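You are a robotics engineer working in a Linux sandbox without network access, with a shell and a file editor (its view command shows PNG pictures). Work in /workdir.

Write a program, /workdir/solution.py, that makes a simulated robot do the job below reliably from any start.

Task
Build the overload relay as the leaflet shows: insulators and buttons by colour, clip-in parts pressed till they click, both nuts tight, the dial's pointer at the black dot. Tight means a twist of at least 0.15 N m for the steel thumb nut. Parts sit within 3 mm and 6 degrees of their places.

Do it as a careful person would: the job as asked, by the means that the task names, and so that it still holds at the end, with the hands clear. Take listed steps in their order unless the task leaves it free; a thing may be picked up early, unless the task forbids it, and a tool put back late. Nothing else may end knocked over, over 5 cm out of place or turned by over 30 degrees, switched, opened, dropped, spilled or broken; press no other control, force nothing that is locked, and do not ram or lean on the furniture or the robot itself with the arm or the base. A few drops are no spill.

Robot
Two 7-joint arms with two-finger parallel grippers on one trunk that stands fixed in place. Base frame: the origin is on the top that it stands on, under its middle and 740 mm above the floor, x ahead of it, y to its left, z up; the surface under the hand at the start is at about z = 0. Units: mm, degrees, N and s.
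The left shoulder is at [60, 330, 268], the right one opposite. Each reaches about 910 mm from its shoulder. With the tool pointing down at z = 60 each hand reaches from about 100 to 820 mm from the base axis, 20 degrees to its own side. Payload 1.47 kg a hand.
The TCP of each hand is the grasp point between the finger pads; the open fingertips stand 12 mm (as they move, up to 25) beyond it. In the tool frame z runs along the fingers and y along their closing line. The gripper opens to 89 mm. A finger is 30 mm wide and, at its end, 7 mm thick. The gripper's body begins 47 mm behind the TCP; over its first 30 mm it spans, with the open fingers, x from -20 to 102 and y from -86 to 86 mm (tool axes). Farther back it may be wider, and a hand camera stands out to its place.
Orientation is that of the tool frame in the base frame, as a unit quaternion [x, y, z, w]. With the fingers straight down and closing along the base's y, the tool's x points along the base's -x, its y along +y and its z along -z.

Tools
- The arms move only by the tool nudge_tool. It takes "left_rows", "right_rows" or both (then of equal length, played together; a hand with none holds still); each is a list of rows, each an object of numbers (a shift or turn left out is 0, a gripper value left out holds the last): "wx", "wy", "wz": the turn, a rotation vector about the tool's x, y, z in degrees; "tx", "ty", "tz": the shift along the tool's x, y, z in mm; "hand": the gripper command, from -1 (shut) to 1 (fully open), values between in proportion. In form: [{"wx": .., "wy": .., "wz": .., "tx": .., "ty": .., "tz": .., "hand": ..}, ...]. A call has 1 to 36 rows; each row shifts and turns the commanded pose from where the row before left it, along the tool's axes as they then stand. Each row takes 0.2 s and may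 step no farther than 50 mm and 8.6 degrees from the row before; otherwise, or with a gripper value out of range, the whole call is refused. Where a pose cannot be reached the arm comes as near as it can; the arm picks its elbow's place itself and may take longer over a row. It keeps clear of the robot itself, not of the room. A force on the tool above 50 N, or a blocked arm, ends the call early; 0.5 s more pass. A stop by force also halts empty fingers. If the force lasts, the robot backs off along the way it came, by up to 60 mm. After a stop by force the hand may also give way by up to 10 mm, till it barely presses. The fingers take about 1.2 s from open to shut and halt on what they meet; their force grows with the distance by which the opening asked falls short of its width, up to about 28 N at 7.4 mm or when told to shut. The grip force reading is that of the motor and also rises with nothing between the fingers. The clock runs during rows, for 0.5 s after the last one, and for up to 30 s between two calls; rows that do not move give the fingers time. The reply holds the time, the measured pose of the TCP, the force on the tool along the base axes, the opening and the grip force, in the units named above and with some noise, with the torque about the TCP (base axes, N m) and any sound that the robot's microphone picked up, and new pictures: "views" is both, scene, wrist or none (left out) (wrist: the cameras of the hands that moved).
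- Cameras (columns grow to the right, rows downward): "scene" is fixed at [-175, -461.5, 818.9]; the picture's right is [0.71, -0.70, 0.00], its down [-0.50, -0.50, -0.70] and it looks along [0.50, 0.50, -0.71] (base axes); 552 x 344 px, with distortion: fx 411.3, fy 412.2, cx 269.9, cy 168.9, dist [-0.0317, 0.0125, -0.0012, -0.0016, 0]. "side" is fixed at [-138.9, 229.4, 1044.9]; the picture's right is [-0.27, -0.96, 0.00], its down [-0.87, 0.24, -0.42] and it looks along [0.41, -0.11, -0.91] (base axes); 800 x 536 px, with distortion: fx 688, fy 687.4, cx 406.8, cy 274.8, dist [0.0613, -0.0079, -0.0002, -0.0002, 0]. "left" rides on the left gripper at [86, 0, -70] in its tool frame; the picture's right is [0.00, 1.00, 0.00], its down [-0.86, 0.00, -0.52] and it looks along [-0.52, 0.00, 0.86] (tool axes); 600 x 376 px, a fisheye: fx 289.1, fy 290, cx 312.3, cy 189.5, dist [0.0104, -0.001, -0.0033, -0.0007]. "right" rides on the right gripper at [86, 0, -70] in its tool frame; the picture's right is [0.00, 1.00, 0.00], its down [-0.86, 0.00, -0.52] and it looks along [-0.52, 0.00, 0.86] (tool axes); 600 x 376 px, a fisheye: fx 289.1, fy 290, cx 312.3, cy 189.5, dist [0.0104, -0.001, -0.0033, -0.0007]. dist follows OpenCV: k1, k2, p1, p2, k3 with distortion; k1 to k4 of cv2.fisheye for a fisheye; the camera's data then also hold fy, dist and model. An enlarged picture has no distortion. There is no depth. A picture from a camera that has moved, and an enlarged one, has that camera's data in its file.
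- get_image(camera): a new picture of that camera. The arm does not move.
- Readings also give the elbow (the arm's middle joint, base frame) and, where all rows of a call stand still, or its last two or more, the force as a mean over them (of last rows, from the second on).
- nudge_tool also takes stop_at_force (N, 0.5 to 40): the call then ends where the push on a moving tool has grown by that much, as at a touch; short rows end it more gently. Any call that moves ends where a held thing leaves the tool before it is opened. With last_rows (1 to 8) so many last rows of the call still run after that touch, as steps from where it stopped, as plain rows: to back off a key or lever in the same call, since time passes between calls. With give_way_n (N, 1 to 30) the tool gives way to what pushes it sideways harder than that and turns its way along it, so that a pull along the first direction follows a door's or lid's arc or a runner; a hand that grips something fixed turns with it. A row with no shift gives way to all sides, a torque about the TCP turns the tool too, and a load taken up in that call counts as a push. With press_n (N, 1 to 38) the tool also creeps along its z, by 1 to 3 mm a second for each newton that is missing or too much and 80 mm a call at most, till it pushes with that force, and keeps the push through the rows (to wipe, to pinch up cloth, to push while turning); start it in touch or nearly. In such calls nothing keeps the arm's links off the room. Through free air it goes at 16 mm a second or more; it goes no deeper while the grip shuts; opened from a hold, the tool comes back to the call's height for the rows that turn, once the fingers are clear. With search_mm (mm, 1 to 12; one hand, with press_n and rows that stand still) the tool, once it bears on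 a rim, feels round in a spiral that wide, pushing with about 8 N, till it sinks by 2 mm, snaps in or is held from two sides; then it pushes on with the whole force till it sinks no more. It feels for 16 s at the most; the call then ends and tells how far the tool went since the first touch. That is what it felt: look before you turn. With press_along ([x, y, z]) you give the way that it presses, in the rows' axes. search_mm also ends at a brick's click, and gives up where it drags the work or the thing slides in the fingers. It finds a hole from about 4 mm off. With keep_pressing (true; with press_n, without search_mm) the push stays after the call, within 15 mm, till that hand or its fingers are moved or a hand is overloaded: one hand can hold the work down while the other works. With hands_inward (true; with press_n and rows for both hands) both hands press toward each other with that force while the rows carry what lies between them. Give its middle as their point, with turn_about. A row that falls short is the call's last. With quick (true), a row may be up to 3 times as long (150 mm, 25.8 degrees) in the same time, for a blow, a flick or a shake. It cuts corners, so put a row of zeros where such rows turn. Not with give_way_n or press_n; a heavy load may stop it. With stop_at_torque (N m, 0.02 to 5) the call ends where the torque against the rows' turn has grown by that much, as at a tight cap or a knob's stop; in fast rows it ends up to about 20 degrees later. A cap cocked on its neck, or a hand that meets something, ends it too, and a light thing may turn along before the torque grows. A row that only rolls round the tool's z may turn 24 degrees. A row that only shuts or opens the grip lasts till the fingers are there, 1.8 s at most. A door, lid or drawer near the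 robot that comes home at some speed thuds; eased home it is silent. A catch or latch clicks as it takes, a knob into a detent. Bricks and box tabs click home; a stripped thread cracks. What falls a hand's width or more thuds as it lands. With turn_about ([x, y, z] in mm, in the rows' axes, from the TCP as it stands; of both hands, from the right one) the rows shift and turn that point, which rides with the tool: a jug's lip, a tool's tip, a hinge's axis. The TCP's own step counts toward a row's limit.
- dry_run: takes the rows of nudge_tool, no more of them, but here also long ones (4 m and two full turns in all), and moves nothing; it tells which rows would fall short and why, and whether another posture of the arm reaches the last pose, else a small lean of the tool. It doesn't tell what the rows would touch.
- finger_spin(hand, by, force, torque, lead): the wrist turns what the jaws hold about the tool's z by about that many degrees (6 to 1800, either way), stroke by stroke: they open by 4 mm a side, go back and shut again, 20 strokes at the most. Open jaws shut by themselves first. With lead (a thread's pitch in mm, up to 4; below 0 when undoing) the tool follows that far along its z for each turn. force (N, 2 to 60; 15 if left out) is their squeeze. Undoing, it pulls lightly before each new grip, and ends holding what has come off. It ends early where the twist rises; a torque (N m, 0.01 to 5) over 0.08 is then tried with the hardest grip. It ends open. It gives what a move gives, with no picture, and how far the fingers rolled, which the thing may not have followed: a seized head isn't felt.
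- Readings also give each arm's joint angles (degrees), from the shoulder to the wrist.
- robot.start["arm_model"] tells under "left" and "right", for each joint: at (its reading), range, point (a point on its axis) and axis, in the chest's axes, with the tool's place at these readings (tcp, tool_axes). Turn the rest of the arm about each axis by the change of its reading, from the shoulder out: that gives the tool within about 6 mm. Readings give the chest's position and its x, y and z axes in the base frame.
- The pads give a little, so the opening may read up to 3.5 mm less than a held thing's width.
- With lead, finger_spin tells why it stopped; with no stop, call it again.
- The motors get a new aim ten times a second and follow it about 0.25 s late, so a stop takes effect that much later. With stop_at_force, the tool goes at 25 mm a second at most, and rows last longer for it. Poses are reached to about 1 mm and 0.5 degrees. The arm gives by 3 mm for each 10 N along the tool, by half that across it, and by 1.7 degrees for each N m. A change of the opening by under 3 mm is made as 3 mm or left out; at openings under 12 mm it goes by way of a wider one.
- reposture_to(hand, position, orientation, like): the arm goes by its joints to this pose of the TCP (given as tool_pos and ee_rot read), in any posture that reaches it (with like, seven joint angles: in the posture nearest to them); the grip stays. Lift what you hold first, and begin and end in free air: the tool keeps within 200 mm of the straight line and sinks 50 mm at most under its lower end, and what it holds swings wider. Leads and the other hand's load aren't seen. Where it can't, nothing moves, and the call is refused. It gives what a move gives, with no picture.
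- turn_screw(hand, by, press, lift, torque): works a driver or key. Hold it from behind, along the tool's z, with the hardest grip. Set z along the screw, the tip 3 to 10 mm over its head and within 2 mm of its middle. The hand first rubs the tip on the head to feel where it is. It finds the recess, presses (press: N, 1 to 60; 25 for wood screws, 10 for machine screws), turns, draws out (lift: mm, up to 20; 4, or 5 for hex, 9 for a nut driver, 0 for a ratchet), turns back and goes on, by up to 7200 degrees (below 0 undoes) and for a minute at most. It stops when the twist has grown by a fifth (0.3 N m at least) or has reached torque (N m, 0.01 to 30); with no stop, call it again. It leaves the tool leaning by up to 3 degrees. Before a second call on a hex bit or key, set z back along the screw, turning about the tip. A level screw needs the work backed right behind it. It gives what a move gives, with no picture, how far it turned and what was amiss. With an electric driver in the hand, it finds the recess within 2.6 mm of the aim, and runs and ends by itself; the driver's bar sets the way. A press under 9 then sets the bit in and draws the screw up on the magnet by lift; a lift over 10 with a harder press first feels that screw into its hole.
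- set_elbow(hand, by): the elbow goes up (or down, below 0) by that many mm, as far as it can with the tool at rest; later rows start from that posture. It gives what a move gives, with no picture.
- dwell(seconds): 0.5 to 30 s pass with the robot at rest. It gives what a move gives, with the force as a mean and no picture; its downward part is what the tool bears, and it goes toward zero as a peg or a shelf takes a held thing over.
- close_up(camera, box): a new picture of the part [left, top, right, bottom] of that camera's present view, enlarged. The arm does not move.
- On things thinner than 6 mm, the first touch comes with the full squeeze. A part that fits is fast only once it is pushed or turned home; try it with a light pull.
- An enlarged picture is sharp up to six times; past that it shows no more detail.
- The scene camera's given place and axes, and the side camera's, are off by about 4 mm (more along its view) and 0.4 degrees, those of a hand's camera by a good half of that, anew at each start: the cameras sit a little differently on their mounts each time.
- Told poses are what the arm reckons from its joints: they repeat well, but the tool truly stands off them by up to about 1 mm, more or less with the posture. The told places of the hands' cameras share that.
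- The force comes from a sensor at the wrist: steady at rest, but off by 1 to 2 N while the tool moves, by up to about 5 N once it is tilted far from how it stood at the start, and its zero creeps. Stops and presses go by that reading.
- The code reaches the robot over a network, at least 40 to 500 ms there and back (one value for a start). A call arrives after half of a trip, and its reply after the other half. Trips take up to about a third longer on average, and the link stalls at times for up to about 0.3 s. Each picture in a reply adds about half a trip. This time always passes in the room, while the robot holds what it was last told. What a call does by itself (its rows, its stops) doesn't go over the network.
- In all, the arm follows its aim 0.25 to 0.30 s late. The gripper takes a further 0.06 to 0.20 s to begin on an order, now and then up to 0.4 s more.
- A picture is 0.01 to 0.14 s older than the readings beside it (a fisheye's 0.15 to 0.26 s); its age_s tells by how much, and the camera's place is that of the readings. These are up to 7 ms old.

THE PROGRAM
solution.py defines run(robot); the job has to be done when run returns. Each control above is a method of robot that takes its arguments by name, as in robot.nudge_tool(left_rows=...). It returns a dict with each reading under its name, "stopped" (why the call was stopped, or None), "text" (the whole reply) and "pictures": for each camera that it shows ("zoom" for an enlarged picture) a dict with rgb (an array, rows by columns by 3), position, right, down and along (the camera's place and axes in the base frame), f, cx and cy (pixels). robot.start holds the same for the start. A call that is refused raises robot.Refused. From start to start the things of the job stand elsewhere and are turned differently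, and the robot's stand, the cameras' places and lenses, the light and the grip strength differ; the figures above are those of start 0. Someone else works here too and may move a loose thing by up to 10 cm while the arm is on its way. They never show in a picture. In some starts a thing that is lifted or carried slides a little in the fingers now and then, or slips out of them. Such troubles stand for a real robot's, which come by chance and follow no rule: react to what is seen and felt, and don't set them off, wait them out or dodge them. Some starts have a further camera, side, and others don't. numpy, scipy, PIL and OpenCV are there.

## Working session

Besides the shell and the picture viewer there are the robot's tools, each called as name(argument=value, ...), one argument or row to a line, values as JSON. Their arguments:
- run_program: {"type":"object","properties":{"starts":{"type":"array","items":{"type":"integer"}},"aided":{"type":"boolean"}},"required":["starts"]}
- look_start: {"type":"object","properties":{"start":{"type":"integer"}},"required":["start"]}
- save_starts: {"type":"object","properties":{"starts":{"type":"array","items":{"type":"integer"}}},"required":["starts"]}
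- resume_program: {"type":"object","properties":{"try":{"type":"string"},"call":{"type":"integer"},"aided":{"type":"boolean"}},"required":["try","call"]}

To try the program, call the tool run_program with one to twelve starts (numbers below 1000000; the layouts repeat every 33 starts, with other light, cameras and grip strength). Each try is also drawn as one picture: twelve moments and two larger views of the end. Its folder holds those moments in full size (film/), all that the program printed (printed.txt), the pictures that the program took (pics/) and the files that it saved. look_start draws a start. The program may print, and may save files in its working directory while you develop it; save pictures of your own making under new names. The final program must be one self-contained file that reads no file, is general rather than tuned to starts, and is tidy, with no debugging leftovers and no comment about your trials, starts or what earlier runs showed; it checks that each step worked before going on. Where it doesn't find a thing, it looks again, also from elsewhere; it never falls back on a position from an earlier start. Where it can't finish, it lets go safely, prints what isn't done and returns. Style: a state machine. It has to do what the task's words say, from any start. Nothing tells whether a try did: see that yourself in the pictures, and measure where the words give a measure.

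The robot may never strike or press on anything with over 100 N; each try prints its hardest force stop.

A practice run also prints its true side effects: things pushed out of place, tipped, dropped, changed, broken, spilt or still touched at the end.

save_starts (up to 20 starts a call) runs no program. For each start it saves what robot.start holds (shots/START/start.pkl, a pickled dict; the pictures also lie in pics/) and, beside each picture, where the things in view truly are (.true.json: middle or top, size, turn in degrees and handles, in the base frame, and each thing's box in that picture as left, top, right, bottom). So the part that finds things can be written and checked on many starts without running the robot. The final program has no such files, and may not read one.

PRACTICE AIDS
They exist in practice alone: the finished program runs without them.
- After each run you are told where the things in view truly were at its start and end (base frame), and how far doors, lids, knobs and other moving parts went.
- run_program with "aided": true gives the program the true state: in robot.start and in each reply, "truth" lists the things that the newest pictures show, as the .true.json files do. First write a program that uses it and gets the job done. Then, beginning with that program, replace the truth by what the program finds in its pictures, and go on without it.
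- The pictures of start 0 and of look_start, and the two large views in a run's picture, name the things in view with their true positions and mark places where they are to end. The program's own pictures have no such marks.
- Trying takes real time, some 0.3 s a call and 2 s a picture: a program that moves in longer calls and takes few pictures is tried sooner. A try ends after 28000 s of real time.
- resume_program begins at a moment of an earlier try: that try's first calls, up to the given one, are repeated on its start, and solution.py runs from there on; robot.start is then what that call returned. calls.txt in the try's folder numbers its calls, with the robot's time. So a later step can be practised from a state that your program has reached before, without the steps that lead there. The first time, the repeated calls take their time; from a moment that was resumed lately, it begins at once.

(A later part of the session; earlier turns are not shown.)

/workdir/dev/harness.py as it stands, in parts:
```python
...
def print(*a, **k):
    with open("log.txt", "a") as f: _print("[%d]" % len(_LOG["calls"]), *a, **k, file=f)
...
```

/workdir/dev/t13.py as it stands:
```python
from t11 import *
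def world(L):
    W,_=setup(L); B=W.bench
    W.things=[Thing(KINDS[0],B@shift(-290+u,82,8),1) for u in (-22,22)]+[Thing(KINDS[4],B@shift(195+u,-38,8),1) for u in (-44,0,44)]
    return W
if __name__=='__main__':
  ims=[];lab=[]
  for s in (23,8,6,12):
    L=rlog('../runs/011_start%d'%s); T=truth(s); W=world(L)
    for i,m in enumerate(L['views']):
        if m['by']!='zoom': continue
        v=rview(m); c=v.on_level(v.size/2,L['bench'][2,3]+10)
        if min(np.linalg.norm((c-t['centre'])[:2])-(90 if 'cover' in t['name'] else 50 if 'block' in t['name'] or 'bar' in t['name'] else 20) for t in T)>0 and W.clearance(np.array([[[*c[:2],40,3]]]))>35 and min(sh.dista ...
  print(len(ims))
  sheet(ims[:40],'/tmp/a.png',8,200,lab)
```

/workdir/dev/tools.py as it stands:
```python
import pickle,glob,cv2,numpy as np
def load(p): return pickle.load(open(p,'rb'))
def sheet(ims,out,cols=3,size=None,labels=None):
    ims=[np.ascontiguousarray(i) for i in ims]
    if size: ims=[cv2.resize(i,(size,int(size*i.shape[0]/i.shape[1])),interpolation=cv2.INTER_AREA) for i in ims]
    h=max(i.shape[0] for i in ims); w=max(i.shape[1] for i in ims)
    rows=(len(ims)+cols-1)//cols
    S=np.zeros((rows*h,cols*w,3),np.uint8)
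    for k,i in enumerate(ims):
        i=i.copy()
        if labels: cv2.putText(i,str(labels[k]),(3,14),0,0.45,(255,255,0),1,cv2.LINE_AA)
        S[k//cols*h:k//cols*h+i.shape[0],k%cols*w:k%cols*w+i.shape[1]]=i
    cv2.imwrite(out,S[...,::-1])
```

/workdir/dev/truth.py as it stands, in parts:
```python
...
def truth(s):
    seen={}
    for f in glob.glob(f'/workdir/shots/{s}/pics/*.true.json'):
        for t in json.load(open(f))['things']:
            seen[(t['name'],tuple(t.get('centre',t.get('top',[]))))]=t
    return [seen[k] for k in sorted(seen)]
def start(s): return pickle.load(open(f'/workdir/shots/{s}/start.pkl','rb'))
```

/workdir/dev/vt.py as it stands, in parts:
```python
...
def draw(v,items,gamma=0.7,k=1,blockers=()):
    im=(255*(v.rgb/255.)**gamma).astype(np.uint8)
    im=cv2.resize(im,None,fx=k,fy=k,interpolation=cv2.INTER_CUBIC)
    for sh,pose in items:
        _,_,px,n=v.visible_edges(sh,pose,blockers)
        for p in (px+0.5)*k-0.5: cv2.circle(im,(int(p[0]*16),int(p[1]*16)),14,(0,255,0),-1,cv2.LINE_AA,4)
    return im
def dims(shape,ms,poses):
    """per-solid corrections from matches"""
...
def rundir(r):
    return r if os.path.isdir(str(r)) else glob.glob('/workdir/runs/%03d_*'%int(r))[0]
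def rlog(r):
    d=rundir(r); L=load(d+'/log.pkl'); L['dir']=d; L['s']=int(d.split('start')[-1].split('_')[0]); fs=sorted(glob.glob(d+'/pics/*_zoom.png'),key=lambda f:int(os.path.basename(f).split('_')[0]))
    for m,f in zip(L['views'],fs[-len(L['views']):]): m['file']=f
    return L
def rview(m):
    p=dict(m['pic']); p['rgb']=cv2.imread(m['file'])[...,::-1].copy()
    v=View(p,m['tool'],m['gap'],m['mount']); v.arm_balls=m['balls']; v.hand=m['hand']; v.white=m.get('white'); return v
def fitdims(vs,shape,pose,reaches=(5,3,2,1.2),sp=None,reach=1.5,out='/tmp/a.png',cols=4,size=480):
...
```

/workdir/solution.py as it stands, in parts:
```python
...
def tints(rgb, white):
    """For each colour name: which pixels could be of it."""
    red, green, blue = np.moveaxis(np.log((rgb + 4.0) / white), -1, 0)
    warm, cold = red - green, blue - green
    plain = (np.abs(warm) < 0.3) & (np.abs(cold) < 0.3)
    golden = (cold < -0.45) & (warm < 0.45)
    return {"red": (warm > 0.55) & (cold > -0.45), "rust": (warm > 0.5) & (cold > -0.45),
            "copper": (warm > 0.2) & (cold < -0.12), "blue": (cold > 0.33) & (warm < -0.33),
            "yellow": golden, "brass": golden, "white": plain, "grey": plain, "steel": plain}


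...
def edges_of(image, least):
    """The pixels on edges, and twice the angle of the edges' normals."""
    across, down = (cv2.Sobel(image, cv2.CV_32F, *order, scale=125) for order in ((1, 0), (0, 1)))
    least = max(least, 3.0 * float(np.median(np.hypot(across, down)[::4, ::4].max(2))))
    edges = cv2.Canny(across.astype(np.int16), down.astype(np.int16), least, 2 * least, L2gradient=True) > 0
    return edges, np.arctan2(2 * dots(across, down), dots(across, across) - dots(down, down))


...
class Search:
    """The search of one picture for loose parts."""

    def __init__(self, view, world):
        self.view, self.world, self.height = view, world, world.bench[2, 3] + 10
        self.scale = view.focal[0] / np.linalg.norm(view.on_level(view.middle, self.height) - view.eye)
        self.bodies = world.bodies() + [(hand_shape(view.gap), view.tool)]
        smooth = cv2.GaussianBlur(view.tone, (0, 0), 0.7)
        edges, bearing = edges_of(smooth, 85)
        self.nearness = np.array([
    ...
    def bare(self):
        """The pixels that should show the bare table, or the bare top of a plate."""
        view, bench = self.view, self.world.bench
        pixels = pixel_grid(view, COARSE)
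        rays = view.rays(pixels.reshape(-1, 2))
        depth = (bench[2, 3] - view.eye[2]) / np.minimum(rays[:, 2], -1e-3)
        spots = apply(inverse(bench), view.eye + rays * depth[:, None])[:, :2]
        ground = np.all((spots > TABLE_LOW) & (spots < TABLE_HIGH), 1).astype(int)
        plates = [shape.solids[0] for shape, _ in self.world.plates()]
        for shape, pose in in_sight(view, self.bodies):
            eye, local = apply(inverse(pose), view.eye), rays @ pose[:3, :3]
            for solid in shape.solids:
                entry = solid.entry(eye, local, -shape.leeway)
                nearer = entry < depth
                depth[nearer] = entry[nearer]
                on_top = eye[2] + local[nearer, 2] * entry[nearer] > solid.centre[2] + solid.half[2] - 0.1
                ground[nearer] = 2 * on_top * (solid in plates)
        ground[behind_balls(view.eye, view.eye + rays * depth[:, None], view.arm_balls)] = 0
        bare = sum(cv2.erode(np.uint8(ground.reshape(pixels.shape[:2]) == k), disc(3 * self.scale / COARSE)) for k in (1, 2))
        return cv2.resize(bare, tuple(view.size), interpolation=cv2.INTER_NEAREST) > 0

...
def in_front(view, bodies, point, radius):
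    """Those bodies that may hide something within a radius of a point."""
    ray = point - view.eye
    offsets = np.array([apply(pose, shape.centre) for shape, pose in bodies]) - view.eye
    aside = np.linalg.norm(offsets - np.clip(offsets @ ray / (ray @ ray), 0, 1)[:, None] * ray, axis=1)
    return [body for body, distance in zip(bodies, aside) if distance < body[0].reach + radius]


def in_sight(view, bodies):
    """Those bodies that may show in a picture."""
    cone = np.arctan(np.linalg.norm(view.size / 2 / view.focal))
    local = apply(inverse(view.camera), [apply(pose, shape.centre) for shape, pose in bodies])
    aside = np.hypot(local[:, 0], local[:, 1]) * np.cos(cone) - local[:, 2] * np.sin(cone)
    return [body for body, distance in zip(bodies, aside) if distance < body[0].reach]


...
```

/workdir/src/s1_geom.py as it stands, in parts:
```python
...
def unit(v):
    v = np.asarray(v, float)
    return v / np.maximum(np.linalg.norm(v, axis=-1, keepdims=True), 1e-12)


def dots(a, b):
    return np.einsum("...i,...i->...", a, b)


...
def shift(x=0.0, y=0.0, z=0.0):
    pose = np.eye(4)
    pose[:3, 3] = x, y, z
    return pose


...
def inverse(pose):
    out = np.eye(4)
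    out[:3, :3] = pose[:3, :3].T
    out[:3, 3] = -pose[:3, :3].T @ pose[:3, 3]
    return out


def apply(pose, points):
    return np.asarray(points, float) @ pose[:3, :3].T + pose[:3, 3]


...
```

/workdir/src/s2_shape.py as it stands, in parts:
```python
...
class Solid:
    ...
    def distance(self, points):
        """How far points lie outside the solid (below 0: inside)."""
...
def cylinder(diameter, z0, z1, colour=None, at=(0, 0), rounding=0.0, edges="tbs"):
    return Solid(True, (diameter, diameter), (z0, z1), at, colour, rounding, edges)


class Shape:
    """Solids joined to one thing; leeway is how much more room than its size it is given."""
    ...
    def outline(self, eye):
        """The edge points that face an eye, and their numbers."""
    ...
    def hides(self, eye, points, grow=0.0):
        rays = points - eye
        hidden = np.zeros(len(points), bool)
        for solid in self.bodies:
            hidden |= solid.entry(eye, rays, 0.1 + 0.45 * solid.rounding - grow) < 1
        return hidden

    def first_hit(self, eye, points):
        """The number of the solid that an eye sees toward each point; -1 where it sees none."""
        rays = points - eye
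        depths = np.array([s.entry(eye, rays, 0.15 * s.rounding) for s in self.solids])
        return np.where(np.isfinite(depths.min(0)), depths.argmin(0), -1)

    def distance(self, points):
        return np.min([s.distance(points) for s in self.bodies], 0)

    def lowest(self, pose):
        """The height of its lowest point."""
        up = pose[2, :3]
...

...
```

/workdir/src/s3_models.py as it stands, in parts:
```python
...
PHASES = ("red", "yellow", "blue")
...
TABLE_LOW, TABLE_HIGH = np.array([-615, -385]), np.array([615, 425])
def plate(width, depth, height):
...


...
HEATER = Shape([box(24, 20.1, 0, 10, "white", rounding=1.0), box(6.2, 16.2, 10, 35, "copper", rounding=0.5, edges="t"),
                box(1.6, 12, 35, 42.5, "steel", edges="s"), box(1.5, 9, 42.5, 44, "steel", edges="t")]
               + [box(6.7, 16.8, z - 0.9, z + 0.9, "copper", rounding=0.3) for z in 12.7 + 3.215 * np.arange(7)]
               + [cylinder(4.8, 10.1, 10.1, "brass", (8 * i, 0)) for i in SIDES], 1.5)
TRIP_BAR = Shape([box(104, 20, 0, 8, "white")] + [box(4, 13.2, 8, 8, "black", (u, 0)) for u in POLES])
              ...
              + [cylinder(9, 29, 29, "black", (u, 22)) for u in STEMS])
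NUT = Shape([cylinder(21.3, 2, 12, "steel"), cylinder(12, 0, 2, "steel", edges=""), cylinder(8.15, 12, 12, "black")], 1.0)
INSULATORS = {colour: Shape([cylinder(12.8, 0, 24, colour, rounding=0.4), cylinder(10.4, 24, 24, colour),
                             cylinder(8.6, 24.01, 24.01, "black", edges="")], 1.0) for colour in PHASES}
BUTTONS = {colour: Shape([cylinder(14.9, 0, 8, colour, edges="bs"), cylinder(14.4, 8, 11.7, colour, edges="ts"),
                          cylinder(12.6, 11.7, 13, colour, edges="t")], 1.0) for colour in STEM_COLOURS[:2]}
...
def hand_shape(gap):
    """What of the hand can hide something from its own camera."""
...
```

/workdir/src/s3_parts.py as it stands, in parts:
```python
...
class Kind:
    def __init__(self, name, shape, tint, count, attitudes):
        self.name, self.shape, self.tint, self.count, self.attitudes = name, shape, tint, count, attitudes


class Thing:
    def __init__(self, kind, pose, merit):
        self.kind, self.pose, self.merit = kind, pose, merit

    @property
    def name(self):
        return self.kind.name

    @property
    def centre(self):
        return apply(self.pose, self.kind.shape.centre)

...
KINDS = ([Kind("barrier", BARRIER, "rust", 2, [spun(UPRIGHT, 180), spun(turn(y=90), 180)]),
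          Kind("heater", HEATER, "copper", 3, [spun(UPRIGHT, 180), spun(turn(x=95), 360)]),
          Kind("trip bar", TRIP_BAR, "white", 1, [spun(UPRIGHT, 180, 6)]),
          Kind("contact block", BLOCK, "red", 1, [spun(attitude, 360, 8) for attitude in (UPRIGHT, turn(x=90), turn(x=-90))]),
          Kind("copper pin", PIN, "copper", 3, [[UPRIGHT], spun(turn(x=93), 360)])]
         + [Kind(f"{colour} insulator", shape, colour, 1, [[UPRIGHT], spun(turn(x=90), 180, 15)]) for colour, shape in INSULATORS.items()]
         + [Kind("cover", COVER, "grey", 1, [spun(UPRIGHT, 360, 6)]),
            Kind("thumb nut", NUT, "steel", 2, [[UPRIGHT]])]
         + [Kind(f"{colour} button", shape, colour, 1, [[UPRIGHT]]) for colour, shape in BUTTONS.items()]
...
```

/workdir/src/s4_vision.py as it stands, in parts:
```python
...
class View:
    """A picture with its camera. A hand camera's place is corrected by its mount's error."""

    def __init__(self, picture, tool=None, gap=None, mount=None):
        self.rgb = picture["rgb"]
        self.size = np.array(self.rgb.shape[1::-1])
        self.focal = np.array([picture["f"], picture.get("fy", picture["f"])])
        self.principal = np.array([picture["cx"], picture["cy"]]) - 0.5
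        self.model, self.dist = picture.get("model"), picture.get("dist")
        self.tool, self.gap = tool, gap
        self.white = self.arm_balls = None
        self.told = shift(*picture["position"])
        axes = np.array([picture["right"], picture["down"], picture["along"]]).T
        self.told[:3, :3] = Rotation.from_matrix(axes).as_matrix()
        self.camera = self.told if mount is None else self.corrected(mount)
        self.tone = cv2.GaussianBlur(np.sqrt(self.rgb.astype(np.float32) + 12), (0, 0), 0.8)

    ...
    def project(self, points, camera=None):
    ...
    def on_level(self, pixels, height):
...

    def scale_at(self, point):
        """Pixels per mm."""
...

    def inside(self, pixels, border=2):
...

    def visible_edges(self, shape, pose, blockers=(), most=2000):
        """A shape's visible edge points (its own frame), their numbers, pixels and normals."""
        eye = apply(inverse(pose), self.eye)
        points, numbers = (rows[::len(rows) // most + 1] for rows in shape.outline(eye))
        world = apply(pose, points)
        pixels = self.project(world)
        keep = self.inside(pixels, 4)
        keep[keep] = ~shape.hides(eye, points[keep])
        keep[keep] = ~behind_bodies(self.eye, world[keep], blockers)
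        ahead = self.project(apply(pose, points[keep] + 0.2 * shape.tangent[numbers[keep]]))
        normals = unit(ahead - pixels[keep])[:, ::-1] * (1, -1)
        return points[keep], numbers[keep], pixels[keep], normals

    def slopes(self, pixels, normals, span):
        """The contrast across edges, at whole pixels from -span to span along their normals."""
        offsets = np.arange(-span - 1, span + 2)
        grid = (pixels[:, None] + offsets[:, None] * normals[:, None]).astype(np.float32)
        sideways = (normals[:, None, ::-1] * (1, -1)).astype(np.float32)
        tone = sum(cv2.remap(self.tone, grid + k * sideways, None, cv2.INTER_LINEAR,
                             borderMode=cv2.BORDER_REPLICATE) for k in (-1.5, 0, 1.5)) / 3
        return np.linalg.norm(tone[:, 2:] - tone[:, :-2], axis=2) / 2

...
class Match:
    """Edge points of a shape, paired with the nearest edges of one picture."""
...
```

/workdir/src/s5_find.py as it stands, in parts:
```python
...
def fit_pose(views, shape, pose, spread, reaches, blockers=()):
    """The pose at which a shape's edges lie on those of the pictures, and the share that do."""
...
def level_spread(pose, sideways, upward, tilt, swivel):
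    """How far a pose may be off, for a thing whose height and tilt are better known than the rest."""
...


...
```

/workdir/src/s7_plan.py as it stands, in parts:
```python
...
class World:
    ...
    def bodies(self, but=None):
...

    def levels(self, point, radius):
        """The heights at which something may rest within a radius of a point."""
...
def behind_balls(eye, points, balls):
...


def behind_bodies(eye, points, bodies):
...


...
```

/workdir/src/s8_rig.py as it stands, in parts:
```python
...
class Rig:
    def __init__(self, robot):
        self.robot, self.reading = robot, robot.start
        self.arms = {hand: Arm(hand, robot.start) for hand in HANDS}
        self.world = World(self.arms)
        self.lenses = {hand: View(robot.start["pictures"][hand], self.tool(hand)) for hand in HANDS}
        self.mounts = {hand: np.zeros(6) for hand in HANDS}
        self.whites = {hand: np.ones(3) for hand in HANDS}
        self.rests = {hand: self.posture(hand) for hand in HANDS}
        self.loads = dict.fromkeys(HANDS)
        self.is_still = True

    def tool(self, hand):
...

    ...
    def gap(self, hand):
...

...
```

```bash
cd /workdir && cat > src/s9_sight.py <<'EOF'
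# ---------------------------------------------------------------------------------------
# Finding loose parts: edges that nothing known explains are matched with the parts' outlines
# ---------------------------------------------------------------------------------------

COARSE = 4
BEARINGS = 12
FAIR_MERIT = 0.5


def tints(rgb, white):
    """For each colour name: which pixels could be of it."""
    red, green, blue = np.moveaxis(np.log((rgb + 4.0) / white), -1, 0)
    warm, cold = red - green, blue - green
    plain = (np.abs(warm) < 0.16) & (np.abs(cold + 0.04) < 0.18)
    golden = (cold < -0.35) & (warm < 0.4)
    return {"red": (warm > 0.5) & (warm + cold > 0.3), "rust": warm > 0.4,
            "copper": (warm > 0.12) & (cold < -0.12), "blue": (cold > 0.3) & (warm < -0.2),
            "yellow": golden, "brass": golden, "white": plain, "grey": plain}


def disc(radius):
    return cv2.getStructuringElement(cv2.MORPH_ELLIPSE, (2 * int(np.ceil(radius)) + 1,) * 2)


def edges_of(image, least):
    """The pixels on edges, and twice the angle of the edges' normals."""
    across, down = (cv2.Sobel(image, cv2.CV_32F, *order, scale=125) for order in ((1, 0), (0, 1)))
    least = max(least, 3.0 * float(np.median(np.hypot(across, down)[::4, ::4].max(2))))
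    edges = cv2.Canny(across.astype(np.int16), down.astype(np.int16), least, 2 * least, L2gradient=True) > 0
    return edges, np.arctan2(2 * dots(across, down), dots(across, across) - dots(down, down))


def in_front(view, bodies, point, radius):
    """Those bodies that may hide something within a radius of a point."""
    ray = point - view.eye
    offsets = np.array([apply(pose, shape.centre) for shape, pose in bodies]) - view.eye
    aside = np.linalg.norm(offsets - np.clip(offsets @ ray / (ray @ ray), 0, 1)[:, None] * ray, axis=1)
    return [body for body, distance in zip(bodies, aside) if distance < body[0].reach + radius]


def in_sight(view, bodies):
    """Those bodies that may show in a picture."""
    corners = view.rays(np.array([(0, 0), (1, 0), (1, 1), (0, 1)]) * view.size)
    inward = unit(np.cross(corners, np.roll(corners, -1, 0)))
    return [(shape, pose) for shape, pose in bodies
            if np.all(inward @ (apply(pose, shape.centre) - view.eye) > -shape.reach)]


def colour_fit(view, shape, pose, blockers):
    """How well a picture has a shape's colours where they belong, and the share of it that is in sight."""
    corners = view.project(apply(pose, shape.corners))
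    pixels = np.stack(np.meshgrid(*np.linspace(corners.min(0), corners.max(0), 56).T), -1).reshape(-1, 2)
    points = view.eye + unit(view.rays(pixels)) * np.linalg.norm(apply(pose, shape.centre) - view.eye)
    hit = shape.first_hit(apply(inverse(pose), view.eye), apply(inverse(pose), points))
    seen = (hit >= 0) & view.inside(pixels)
    seen[seen] = ~view.hidden(points[seen], blockers)
    if seen.sum() < 20:
        return 0.0, 0.0
    names = np.array([s.colour for s in shape.solids])[hit[seen]]
    columns, rows = np.round(pixels[seen]).astype(int).T
    rgb = view.tone[rows, columns] ** 2 - 12
    fitting = dict(tints(rgb, view.white), black=rgb.max(1) < 0.65 * np.percentile(rgb.max(1), 70))
    shares = [fits[names == name].mean() for name, fits in fitting.items() if np.sum(names == name) > 8]
    return np.prod(shares) ** (1 / max(len(shares), 1)), seen.sum() / np.sum(hit >= 0)


class Patch:
    """A group of edges that nothing known explains."""

    def __init__(self, search, mask):
        pixels = np.argwhere(mask & search.unexplained)[:, ::-1]
        self.mask, self.middle, self.half = mask, (pixels.min(0) + pixels.max(0)) / 2, np.ptp(pixels, axis=0) / 2
        self.extent = 2 * np.linalg.norm(self.half) / search.scale
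        self.spot = search.view.on_level(self.middle, search.height)
        self.is_line = min(cv2.minAreaRect(pixels.astype(np.float32))[1]) < 2 * search.scale


class Search:
    """The search of one picture for loose parts."""

    def __init__(self, view, world):
        self.view, self.world, self.height = view, world, world.bench[2, 3] + 10
        self.scale = view.scale_at(view.on_level(view.size / 2, self.height))
        smooth = cv2.GaussianBlur(view.tone, (0, 0), 0.7)
        edges, bearing = edges_of(smooth, 70)
        self.nearness = np.array([
            cv2.distanceTransform(np.uint8(~(edges & (np.cos(bearing - 2 * np.pi * k / BEARINGS) > 0.72))), cv2.DIST_L2, 3)
            for k in range(BEARINGS)])
        self.tints = tints(smooth ** 2 - 12, view.white)
        without_shadows = smooth - 0.8 * smooth.mean(2, keepdims=True)
        self.unexplained = edges_of(without_shadows, 70)[0] & self.bare()

    def bare(self):
        """The pixels that should show the bare table, or the bare top of a plate."""
        view, bench = self.view, self.world.bench
        pixels = np.stack(np.meshgrid(*[np.arange(COARSE // 2, n, COARSE) for n in view.size]), -1)
        rays = view.rays(pixels.reshape(-1, 2))
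        depth = (bench[2, 3] - view.eye[2]) / np.minimum(rays[:, 2], -1e-3)
        spots = apply(inverse(bench), view.eye + rays * depth[:, None])[:, :2]
        ground = np.all((spots > TABLE_LOW) & (spots < TABLE_HIGH), 1).astype(int)
        plates = [shape.solids[0] for shape, _ in self.world.plates()]
        for shape, pose in in_sight(view, self.world.bodies() + [view.hand]):
            eye, local = apply(inverse(pose), view.eye), rays @ pose[:3, :3]
            for solid in shape.solids:
                entry = solid.entry(eye, local, -shape.leeway)
                nearer = entry < depth
                depth[nearer] = entry[nearer]
                on_top = eye[2] + local[nearer, 2] * entry[nearer] > solid.centre[2] + solid.half[2] - 0.1
                ground[nearer] = 2 * on_top * (solid in plates)
        ground[behind_balls(view.eye, view.eye + rays * depth[:, None], view.arm_balls)] = 0
        ground = ground.reshape(pixels.shape[:2])
        bare = sum(cv2.erode(np.uint8(ground == k), disc(2.5 * self.scale / COARSE)) for k in (1, 2))
        return cv2.resize(bare, tuple(view.size), interpolation=cv2.INTER_NEAREST) > 0

    def patches(self):
        """Gives patch after patch, the largest first, leaving out what is found meanwhile."""
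        known = list(self.world.things)
        while self.unexplained.any():
            _, labels = cv2.connectedComponents(cv2.dilate(np.uint8(self.unexplained), disc(3 * self.scale)))
            sizes = np.bincount(labels[self.unexplained])
            if sizes.max() < 14 * self.scale:
                return
            patch = Patch(self, labels == sizes.argmax())
            if not patch.is_line:
                yield patch
            covered = np.zeros(labels.shape, np.uint8)
            for thing in self.world.things:
                if thing not in known:
                    known.append(thing)
                    pixels = self.view.project(apply(thing.pose, thing.shape.point))
                    cv2.fillConvexPoly(covered, cv2.convexHull(np.int32(pixels)), 1)
            covered = cv2.dilate(covered, disc(3 * self.scale)) > 0
            explained = np.sum(covered & patch.mask & self.unexplained) > 5 * self.scale
            self.unexplained &= ~covered if explained else ~(covered | patch.mask)

    def explain(self, patch, kinds):
        """The part that accounts best for a patch, if any does."""
        guesses = []
        for kind in kinds:
            if patch.extent > 0.55 * kind.shape.reach and np.sum(self.tints[kind.tint] & patch.mask) > 15 * self.scale ** 2:
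                for level, attitudes in itertools.product(self.world.levels(patch.spot, patch.extent / 2 + 8), kind.attitudes):
                    tried = [self.slide(kind.shape, attitude, level, patch) for attitude in attitudes]
                    guesses += [(*guess, kind) for guess in sorted(tried, key=lambda guess: -guess[0])[:2]]
        things = [examine(self.view, self.world, kind, pose)
                  for score, pose, kind in sorted(guesses, key=lambda guess: -guess[0])[:10] if score > 0.55]
        return max((thing for thing in things if thing.merit > FAIR_MERIT), key=lambda thing: thing.weight, default=None)

    def slide(self, shape, attitude, level, patch):
        """How well a shape's outline meets the edges of a patch at best, and where."""
        view, scale = self.view, self.scale
        pose = shift(z=level - shape.lowest(attitude)) @ attitude
        centre = apply(pose, shape.centre)
        pose = shift(*(view.on_level(patch.middle, centre[2]) - centre)) @ pose
        _, _, pixels, normals = view.edges(shape, pose, most=150)
        stride = scale * (0.7 + shape.reach / 40)
        room = np.abs(patch.half - np.ptp(pixels, axis=0) / 2) + (0.15 * shape.reach + 2) * scale
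        moves = np.stack(np.meshgrid(*[np.arange(-r, r + 1, stride) for r in room]), -1).reshape(-1, 2)
        moves = np.round(moves + patch.middle - (pixels.min(0) + pixels.max(0)) / 2).astype(np.int32)
        columns, rows = np.clip(np.round(pixels).astype(np.int32)[:, None] + moves, 0, view.size - 1).T
        bearings = np.round(np.arctan2(normals[:, 1], normals[:, 0]) * BEARINGS / np.pi).astype(int) % BEARINGS
        scores = np.maximum(1 - self.nearness[bearings, rows, columns] / (2.2 * stride), 0).mean(1)
        move = view.on_level(patch.middle + moves[scores.argmax()], centre[2]) - view.on_level(patch.middle, centre[2])
        return (scores.max() - 0.2) * shape.reach ** 0.25, shift(*move) @ pose


def examine(view, world, kind, pose, but=None):
    """A part at rest near a pose, fitted to a picture, with a merit that tells how well it fits."""
    shape = kind.shape
    blockers = in_front(view, world.bodies(but) + [view.hand], apply(pose, shape.centre), shape.reach + 5)
    fitted, share = fit_pose([view], shape, pose, level_spread(pose, 3, 0.4, 0.7, 8), (2.5, 1.5, 0.9, 0.6), blockers)
    colour, in_view = colour_fit(view, shape, fitted, blockers)
    centre = apply(fitted, shape.centre)
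    supported = np.any(np.abs(world.levels(centre, 3) - shape.lowest(fitted)) < 3)
    free = all(other.distance(apply(inverse(at), centre)) > 0.5 for other, at in blockers)
    thing = Thing(kind, fitted, share * min(colour / 0.65, 1) * min(in_view / 0.7, 1) * supported * free)
    thing.debug = (share, colour, in_view, supported, free)
    return thing


EOF
python - <<'EOF'
p='src/s4_vision.py'; s=open(p).read()
a=s.index('    def visible_edges'); b=s.index('    def slopes')
s=s[:a]+'''    def hidden(self, points, blockers):
        return behind_balls(self.eye, points, self.arm_balls) | behind_bodies(self.eye, points, blockers)

    def edges(self, shape, pose, most=2000):
        """The edge points that a shape shows (in its own frame), their numbers, pixels and normals."""
        eye = apply(inverse(pose), self.eye)
        points, numbers = (rows[::len(rows) // most + 1] for rows in shape.outline(eye))
        keep = ~shape.hides(eye, points)
        points, numbers = points[keep], numbers[keep]
        pixels, ahead = self.project(apply(pose, [points, points + 0.2 * shape.tangent[numbers]]))
        return points, numbers, pixels, unit(ahead - pixels)[:, ::-1] * (1, -1)

    def visible_edges(self, shape, pose, blockers=()):
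        points, _, pixels, _ = edges = self.edges(shape, pose)
        keep = self.inside(pixels, 4) & ~self.hidden(apply(pose, points), blockers)
        return [rows[keep] for rows in edges]

'''+s[b:]
s=s.replace('''        self.tool, self.gap = tool, gap
        self.white = self.arm_balls = None
''','''        self.tool, self.hand = tool, (hand_shape(gap), tool)
        self.white, self.arm_balls = np.ones(3), np.zeros((0, 4))
''').replace('tool=None, gap=None, mount=None','tool, gap, mount=None')
open(p,'w').write(s)
p='src/s8_rig.py'; s=open(p).read()
s=s.replace('View(robot.start["pictures"][hand], self.tool(hand))','View(robot.start["pictures"][hand], self.tool(hand), self.gap(hand))')
open(p,'w').write(s)
p='src/s3_parts.py'; s=open(p).read()
s=s.replace('''        self.kind, self.pose, self.merit = kind, pose, merit

    @property
    def name(self):
        return self.kind.name
''','''        self.kind, self.name, self.shape, self.pose, self.merit = kind, kind.name, kind.shape, pose, merit
''').replace('self.kind.shape','self.shape').replace('NUT, "steel"','NUT, "grey"')
open(p,'w').write(s)
p='src/s3_models.py'; s=open(p).read()
s=s.replace('cylinder(21.3, 2, 12, "steel"), cylinder(12, 0, 2, "steel"','cylinder(21.3, 2, 12, "grey"), cylinder(12, 0, 2, "grey"').replace('10.1, 10.1, "brass"','10.1, 10.1, "steel"')
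open(p,'w').write(s)
EOF
sed -i "s/v.hand=m\['hand'\]; //" dev/vt.py
cat > dev/t15.py <<'EOF'
from t13 import *
from multiprocessing import Pool
def one(d):
    L=rlog(d); s=L['s']; T=truth(s%33); t0=time.time(); bad=[]; good=[]; extra=[]; n=0; lastc=[]
    for i,m in enumerate(L['views']):
        if m['by']=='survey': W=world(L) if not n else W; W.things=W.things[:5]; n+=1
        if m['by']!='zoom': continue
        v=rview(m); c=v.on_level(v.size/2,10)
        if any(t.shape.hides(apply(inverse(t.pose),v.eye),apply(inverse(t.pose),c[None]),3)[0] for t in W.things): continue
        S=Search(v,W)
        for P in S.patches():
            t=S.explain(P,KINDS)
            def crop(items,label):
                im=draw(v,items); r=int(max(60,P.half.max()+20)); bad.append((cv2.resize(cv2.getRectSubPix(im,(2*r,2*r),tuple(map(float,P.middle))),(240,240)),'%d/%d %s'%(s,i,label)))
            if t is None:
                if v.inside(P.middle,P.half.max()+10) and not v.hidden(P.spot+np.array([[9,9,0],[-9,9,0],[9,-9,0],[-9,-9,0]]),[v.hand]).any(): crop([],'none')
                continue
            W.things.append(t)
            if any(t.name in q['name'] and np.linalg.norm((t.centre-q['centre'])[:2])<4 for q in T): good.append(round(float(t.merit),2))
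            elif ('button' in t.name or 'dial' in t.name) and t.merit>.65: extra.append((t.name,*t.centre[:2].round().astype(int).tolist()))
            else: crop([(t.shape,t.pose)],'%s %.2f'%(t.name,t.merit))
    print(s,'%.0fs'%(time.time()-t0),len(good),sorted(good)[:8],sorted(extra)); return bad
if __name__=='__main__':
    bad=sum(Pool(2).map(one,sorted(sum((glob.glob('/workdir/runs/'+a) for a in sys.argv[1:]),[]))),[]); print(len(bad))
    if bad: sheet([b[0] for b in bad[:40]],'/tmp/a.png',8,None,[b[1] for b in bad])
EOF
cd dev; export OMP_NUM_THREADS=1 OPENBLAS_NUM_THREADS=1; python t15.py '011*'
```

```text
23 37s 35 [0.51, 0.51, 0.51, 0.56, 0.57, 0.6, 0.6, 0.64] [('blue button', 621, -434), ('blue button', 621, -434), ('dial', 528, -400), ('dial', 529, -399), ('dial', 531, -400), ('red button', 264, -336), ('red button', 264, -335), ('red button', 264, -334)]
8 41s 26 [0.59, 0.66, 0.66, 0.74, 0.77, 0.8, 0.8, 0.83] [('blue button', 496, -394), ('blue button', 496, -393), ('blue button', 497, -394), ('blue button', 497, -393), ('dial', 254, -553), ('dial', 255, -553), ('red button', 367, -515), ('red button', 367, -515), ('red button', 368, -515)]
12 30s 25 [0.58, 0.68, 0.71, 0.71, 0.75, 0.78, 0.78, 0.78] [('blue button', 227, -181), ('blue button', 227, -180), ('dial', 309, -318), ('red button', 529, -138), ('red button', 531, -137)]
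6 54s 40 [0.58, 0.58, 0.6, 0.61, 0.63, 0.67, 0.7, 0.72] [('blue button', 428, -340), ('blue button', 428, -339), ('blue button', 428, -339), ('blue button', 428, -339), ('blue button', 429, -339), ('dial', 358, -418), ('dial', 360, -418), ('red button', 77, -79), ('red button', 77, -78)]
8
```

View /tmp/a.png

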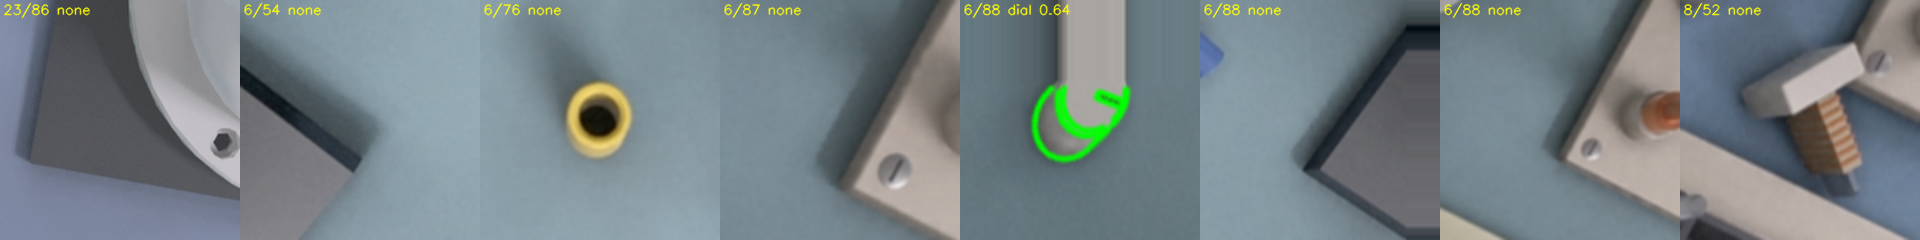

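```bash
cd /workdir/dev; sed -i '1i import os; os.environ["OMP_NUM_THREADS"]=os.environ["OPENBLAS_NUM_THREADS"]="1"' tools.py; cat > t16.py <<'EOF'
from t13 import *
import vt
ims=[];lab=[]
for a in sys.argv[1:]:
    d,i=a.split('/'); L=rlog('../runs/'+d); W=world(L); v=rview(L['views'][int(i)]); S=Search(v,W); log=[]
    ex=examine
    def spy(*a,**k): t=ex(*a,**k); log.append(t); return t
    vt.examine=spy
    for P in S.patches():
        log.clear(); t=S.explain(P,KINDS); print(a,P.middle,P.extent.round(),t and t.name)
        if t: W.things.append(t)
        for q in sorted(log,key=lambda q:-q.debug[0])[:3]:
            print('   ',q.name,round(q.merit,2),np.round(np.array(q.debug,float),2),q.centre.round(1))
            r=int(max(50,P.half.max()+20)); im=draw(v,[(q.shape,q.pose)],k=3); ims.append(cv2.resize(cv2.getRectSubPix(im,(6*r,6*r),tuple(map(float,3*P.middle))),(300,300),interpolation=cv2.INTER_AREA)); lab.append('%s %.2f'%(q.name,q.merit))
sheet(ims[:18],'/tmp/a.png',6,None,lab)
EOF
python t16.py 011_start6/76 011_start8/52; sed -i 's/good.append(round(float(t.merit),2))/good.append(round(float(t.merit),2)); (t.merit<.68 and t.debug[2]>.7) and print("  low",s,i,t.name,np.round(np.array(t.debug,float),2))/' t15.py; python t15.py '011*' | grep low
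```

```text
011_start6/76 [ 88.  183.5] 36.0 blue insulator
    blue insulator 0.82 [0.82 0.99 1.   1.   1.  ] [ 211.6 -274.3   -1.9]
    blue insulator 0.81 [0.81 0.99 1.   1.   1.  ] [ 211.6 -274.3   -1.9]
    blue insulator 0.0 [0.62 0.97 1.   0.   1.  ] [ 208.7 -272.7    5.9]
011_start6/76 [182. 501.] 20.0 None
    copper pin 0.43 [0.43 0.71 1.   1.   1.  ] [  92.1 -223.7   18.6]
    yellow insulator 0.42 [0.42 0.84 1.   1.   1.  ] [  92.7 -224.8    3.8]
    heater 0.09 [0.27 0.22 1.   1.   1.  ] [  93.9 -221.9   13.8]
011_start6/76 [296. 529.] 27.0 thumb nut
    thumb nut 0.63 [0.63 0.84 0.87 1.   1.  ] [  52.3 -256.1   -2.2]
    dial 0.47 [0.47 0.66 0.8  1.   1.  ] [  52.1 -257.5   -2.1]
    dial 0.41 [0.44 0.6  0.8  1.   1.  ] [  52.  -257.5   -2.1]
011_start8/52 [321.5 202.5] 251.0 cover
    cover 0.91 [0.91 0.99 1.   1.   1.  ] [ 381.5 -402.9   18.1]
    cover 0.91 [0.91 0.99 1.   1.   1.  ] [ 381.5 -402.9   18.1]
    cover 0.0 [0.55 0.92 1.   0.   1.  ] [ 385.2 -396.1   28.3]
011_start8/52 [350.5 416. ] 56.0 None
    trip bar 0.0 [0.45 0.   0.46 1.   1.  ] [ 314.4 -292.7   12.5]
    cover 0.0 [0.43 0.86 0.34 1.   0.  ] [ 303.5 -230.3   28.1]
    cover 0.0 [0.3  0.88 0.27 1.   0.  ] [ 305.5 -224.8   26. ]
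011_start8/52 [444.  46.] 36.0 red button
    red button 0.86 [0.86 0.88 1.   1.   1.  ] [ 366.6 -514.7    4.9]
    red insulator 0.0 [0.32 0.   1.   1.   1.  ] [ 369.7 -504.8   10.5]
    red insulator 0.24 [0.24 0.78 1.   1.   1.  ] [ 366.  -518.8    4.9]
011_start8/52 [499. 532.] 34.0 blue insulator
    blue insulator 0.59 [0.59 0.87 1.   1.   1.  ] [ 171.2 -313.9   10.4]
    blue insulator 0.27 [0.48 0.36 1.   1.   1.  ] [ 166.1 -316.6    4.9]
011_start8/52 [135.5 128. ] 30.0 blue button
    blue button 0.78 [0.78 0.99 1.   1.   1.  ] [ 495.9 -393.6    5. ]
    blue insulator 0.0 [0.34 0.   1.   1.   1.  ] [ 495.1 -386.6   10.5]
011_start8/52 [557.  462.5] 34.0 red insulator
    red insulator 0.66 [0.66 0.74 1.   1.   1.  ] [ 164.9 -365.9   10.5]
    red insulator 0.24 [0.6  0.26 1.   1.   1.  ] [ 160.5 -369.     4.9]
    red insulator 0.23 [0.56 0.26 1.   1.   1.  ] [ 160.5 -369.     4.9]
  low 12 23 red insulator [0.58 0.82 1.   1.   1.  ]
  low 12 26 thumb nut [0.68 0.86 1.   1.   1.  ]
  low 6 62 thumb nut [0.61 0.74 1.   1.   1.  ]
  low 6 62 heater [0.58 0.89 0.92 1.   1.  ]
  low 6 76 thumb nut [0.63 0.84 0.87 1.   1.  ]
  low 6 87 thumb nut [0.67 0.71 1.   1.   1.  ]
  low 23 12 thumb nut [0.65 0.7  1.   1.   1.  ]
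  low 23 14 thumb nut [0.6  0.73 0.98 1.   1.  ]
  low 23 28 thumb nut [0.56 0.84 1.   1.   1.  ]
  low 23 28 blue insulator [0.67 0.85 1.   1.   1.  ]
  low 23 28 red insulator [0.57 0.87 1.   1.   1.  ]
  low 23 52 thumb nut [0.64 0.83 1.   1.   1.  ]
  low 23 73 blue insulator [0.51 0.92 1.   1.   1.  ]
  low 8 52 blue insulator [0.59 0.87 1.   1.   1.  ]
  low 8 52 red insulator [0.66 0.74 1.   1.   1.  ]
```

```bash
cd /workdir && python - <<'EOF'
p='src/s4_vision.py'; s=open(p).read()
s=s.replace("keep = ~shape.hides(eye, points)\n","keep = ~shape.hides(eye, points + shape.is_mark[numbers, None] * Z)\n")
open(p,'w').write(s)
EOF
cd dev; cat > t14.py <<'EOF'
from t13 import *
Ls={s:rlog('../runs/011_start%d'%s) for s in (23,8,6,12)}
def go(shape,name):
    vs=[];ps=[];ims=[];A=[]
    for s,L in Ls.items():
      W=world(L)
      for m in L['views']:
        if m['by']!='zoom' or m['pic']['f']<1500: continue
        v=None
        for t in truth(s):
            if name not in t['name'] or t['tilt']>20: continue
            v=v or rview(m); c=np.array(t['centre'])
            if not v.inside(v.project(c),200) or v.hidden(c[None],[v.hand])[0]: continue
            p,a=fit_pose([v],shape,shift(*c[:2],W.levels(c,0)[-1]),level_spread(np.eye(4),3,.1,.1,20),(3,2.5,1.5,.8,.5))
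            vs.append(v); ps.append(p); A.append(a)
            im=draw(v,[(shape,p)],k=3); c=(v.project(apply(p,shape.centre))*3).astype(int); ims.append(im[c[1]-190:c[1]+190,c[0]-190:c[0]+190])
    print(np.sort(A).round(2)); dims(shape,[Match(v,shape,p,(),.6) for v,p in zip(vs,ps)],ps); return [ims[i] for i in np.argsort(A)]
N=Shape([cylinder(21.6,2,11,'grey',edges='bs'),cylinder(21,11,12,'grey',edges='t'),cylinder(8.15,12,12,'black')],1.)
I=Shape([cylinder(12.8,0,24,'red',rounding=.4),cylinder(10.4,24,24),cylinder(8.5,23.1,23.1)],1.)
a=go(N,'nut'); b=go(I,'insul')
sheet(a[:4]+b[:4],'/tmp/a.png',4)
EOF
python t14.py
```

```text
[0.56 0.62 0.63 0.66 0.66 0.7  0.7  0.71 0.71 0.72 0.72 0.74 0.75 0.77 0.78]
0 cyl grey size [21.58] z [ 2.86 11.  ] at [-0.07 -0.04] n 574 good 0.44
1 cyl grey size [21.31] z [11.   11.77] at [-0.01 -0.02] n 799 good 0.93
2 cyl black size [8.] z [12.   11.99] at [-0.04 -0.  ] n 375 good 0.65
[0.78 0.8  0.81 0.82 0.82 0.85 0.85 0.86 0.87 0.88 0.88 0.88 0.88 0.9  0.92]
0 cyl red size [12.7] z [-0.14 24.01] at [0. 0.] n 1183 good 0.82
1 cyl None size [10.24] z [24.   24.34] at [-0.03 -0.  ] n 480 good 0.58
2 cyl None size [8.47] z [23.1  23.15] at [ 0.01 -0.  ] n 390 good 1.00
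```

View /tmp/a.png

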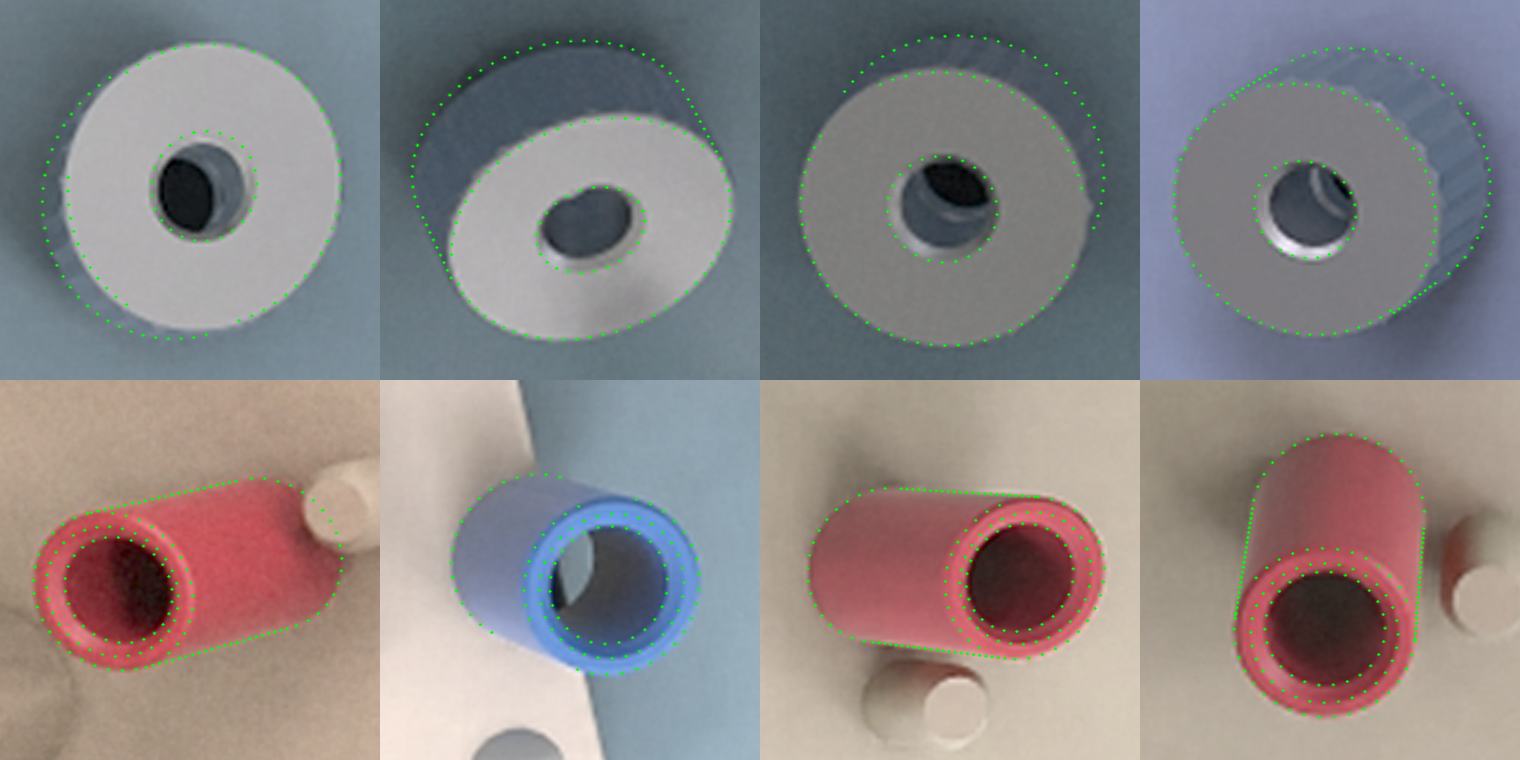

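```bash
cd /workdir && python - <<'EOF'
p='src/s3_models.py'; s=open(p).read()
a=s.index('NUT = '); b=s.index('BUTTONS =')
s=s[:a]+'''NUT = Shape([cylinder(21.3, 2.7, 12, "steel"), cylinder(12, 0, 2.7, "steel", edges=""), cylinder(6.6, 11.3, 11.3),
             cylinder(21, 12.01, 12.01, "grey", edges=""), cylinder(6.6, 12.04, 12.04, "black", edges="")], 1.0)
INSULATORS = {colour: Shape([cylinder(12.75, 0, 24, colour, rounding=0.4), cylinder(8.5, 23.1, 23.1),
                             cylinder(8.5, 24.01, 24.01, "black", edges="")], 1.0) for colour in PHASES}
'''+s[b:]
open(p,'w').write(s)
p='src/s9_sight.py'; s=open(p).read()
s=s.replace("> 15 * self.scale ** 2","> 8 * self.scale ** 2")
open(p,'w').write(s)
EOF
cd dev; python t15.py '011*' | cut -c1-90;  python t16.py 011_start8/52 | grep -A3 "416"
```

```text
23 38s 35 [0.51, 0.51, 0.6, 0.7, 0.77, 0.79, 0.81, 0.83] [('blue button', 621, -434), ('bl
8 40s 26 [0.66, 0.77, 0.77, 0.8, 0.8, 0.82, 0.85, 0.85] [('blue button', 496, -394), ('blu
12 31s 25 [0.71, 0.72, 0.78, 0.79, 0.8, 0.82, 0.83, 0.84] [('blue button', 227, -181), ('b
  low 6 62 heater [0.58 0.89 0.92 1.   1.  ]
6 53s 40 [0.56, 0.58, 0.6, 0.71, 0.77, 0.8, 0.8, 0.8] [('blue button', 428, -340), ('blue 
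7
011_start8/52 [350.5 416. ] 56.0 None
    trip bar 0.0 [0.45 0.   0.46 1.   1.  ] [ 314.4 -292.7   12.5]
    cover 0.0 [0.43 0.86 0.34 1.   0.  ] [ 303.5 -230.3   28.1]
    cover 0.0 [0.3  0.88 0.27 1.   0.  ] [ 305.5 -224.8   26. ]
```

```bash
cd /workdir/dev; cat > t17.py <<'EOF'
from t13 import *
L=rlog('../runs/011_start8'); W=world(L); v=rview(L['views'][52]); S=Search(v,W)
for k,P in enumerate(S.patches()):
    t=S.explain(P,KINDS)
    if t: W.things.append(t); continue
    print(np.sum(S.tints['copper']&P.mask)/S.scale**2, W.levels(P.spot,P.extent/2+8),[round(S.slide(HEATER,a,W.bench[2,3],P)[0],2) for a in KINDS[1].attitudes[1]])
    im=v.rgb.copy(); im[S.unexplained]=(255,0,255); im2=v.rgb.copy(); im2[S.tints['copper']]=(0,255,0); sheet([cv2.resize(i[350:480,280:420],None,fx=4,fy=4) for i in (im,im2)],'/tmp/a.png',2); break
EOF
python t17.py
```

```text
299.1411926050512 [-1.49420298  8.50579702  6.33062673] [np.float64(0.45), np.float64(0.43), np.float64(0.36), np.float64(0.33), np.float64(0.33), np.float64(0.23), np.float64(0.4), np.float64(0.45), np.float64(0.3), np.float64(0.31), np.float64(0.34), np.float64(0.36), np.float64(0.44), np.float64(0.43), np.float64(0.35), np.float64(0.07), np.float64(-0.03), np.float64(-0.11), np.float64(0.12), np.float64(0.59), np.float64(0.79), np.float64(0.44), np.float64(0.33), np.float64(0.27), np.float64(0.33), np.float64(0.33), np.float64(0.53), np.float64(0.5), np.float64(0.65), np.float64(0.69)]
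```

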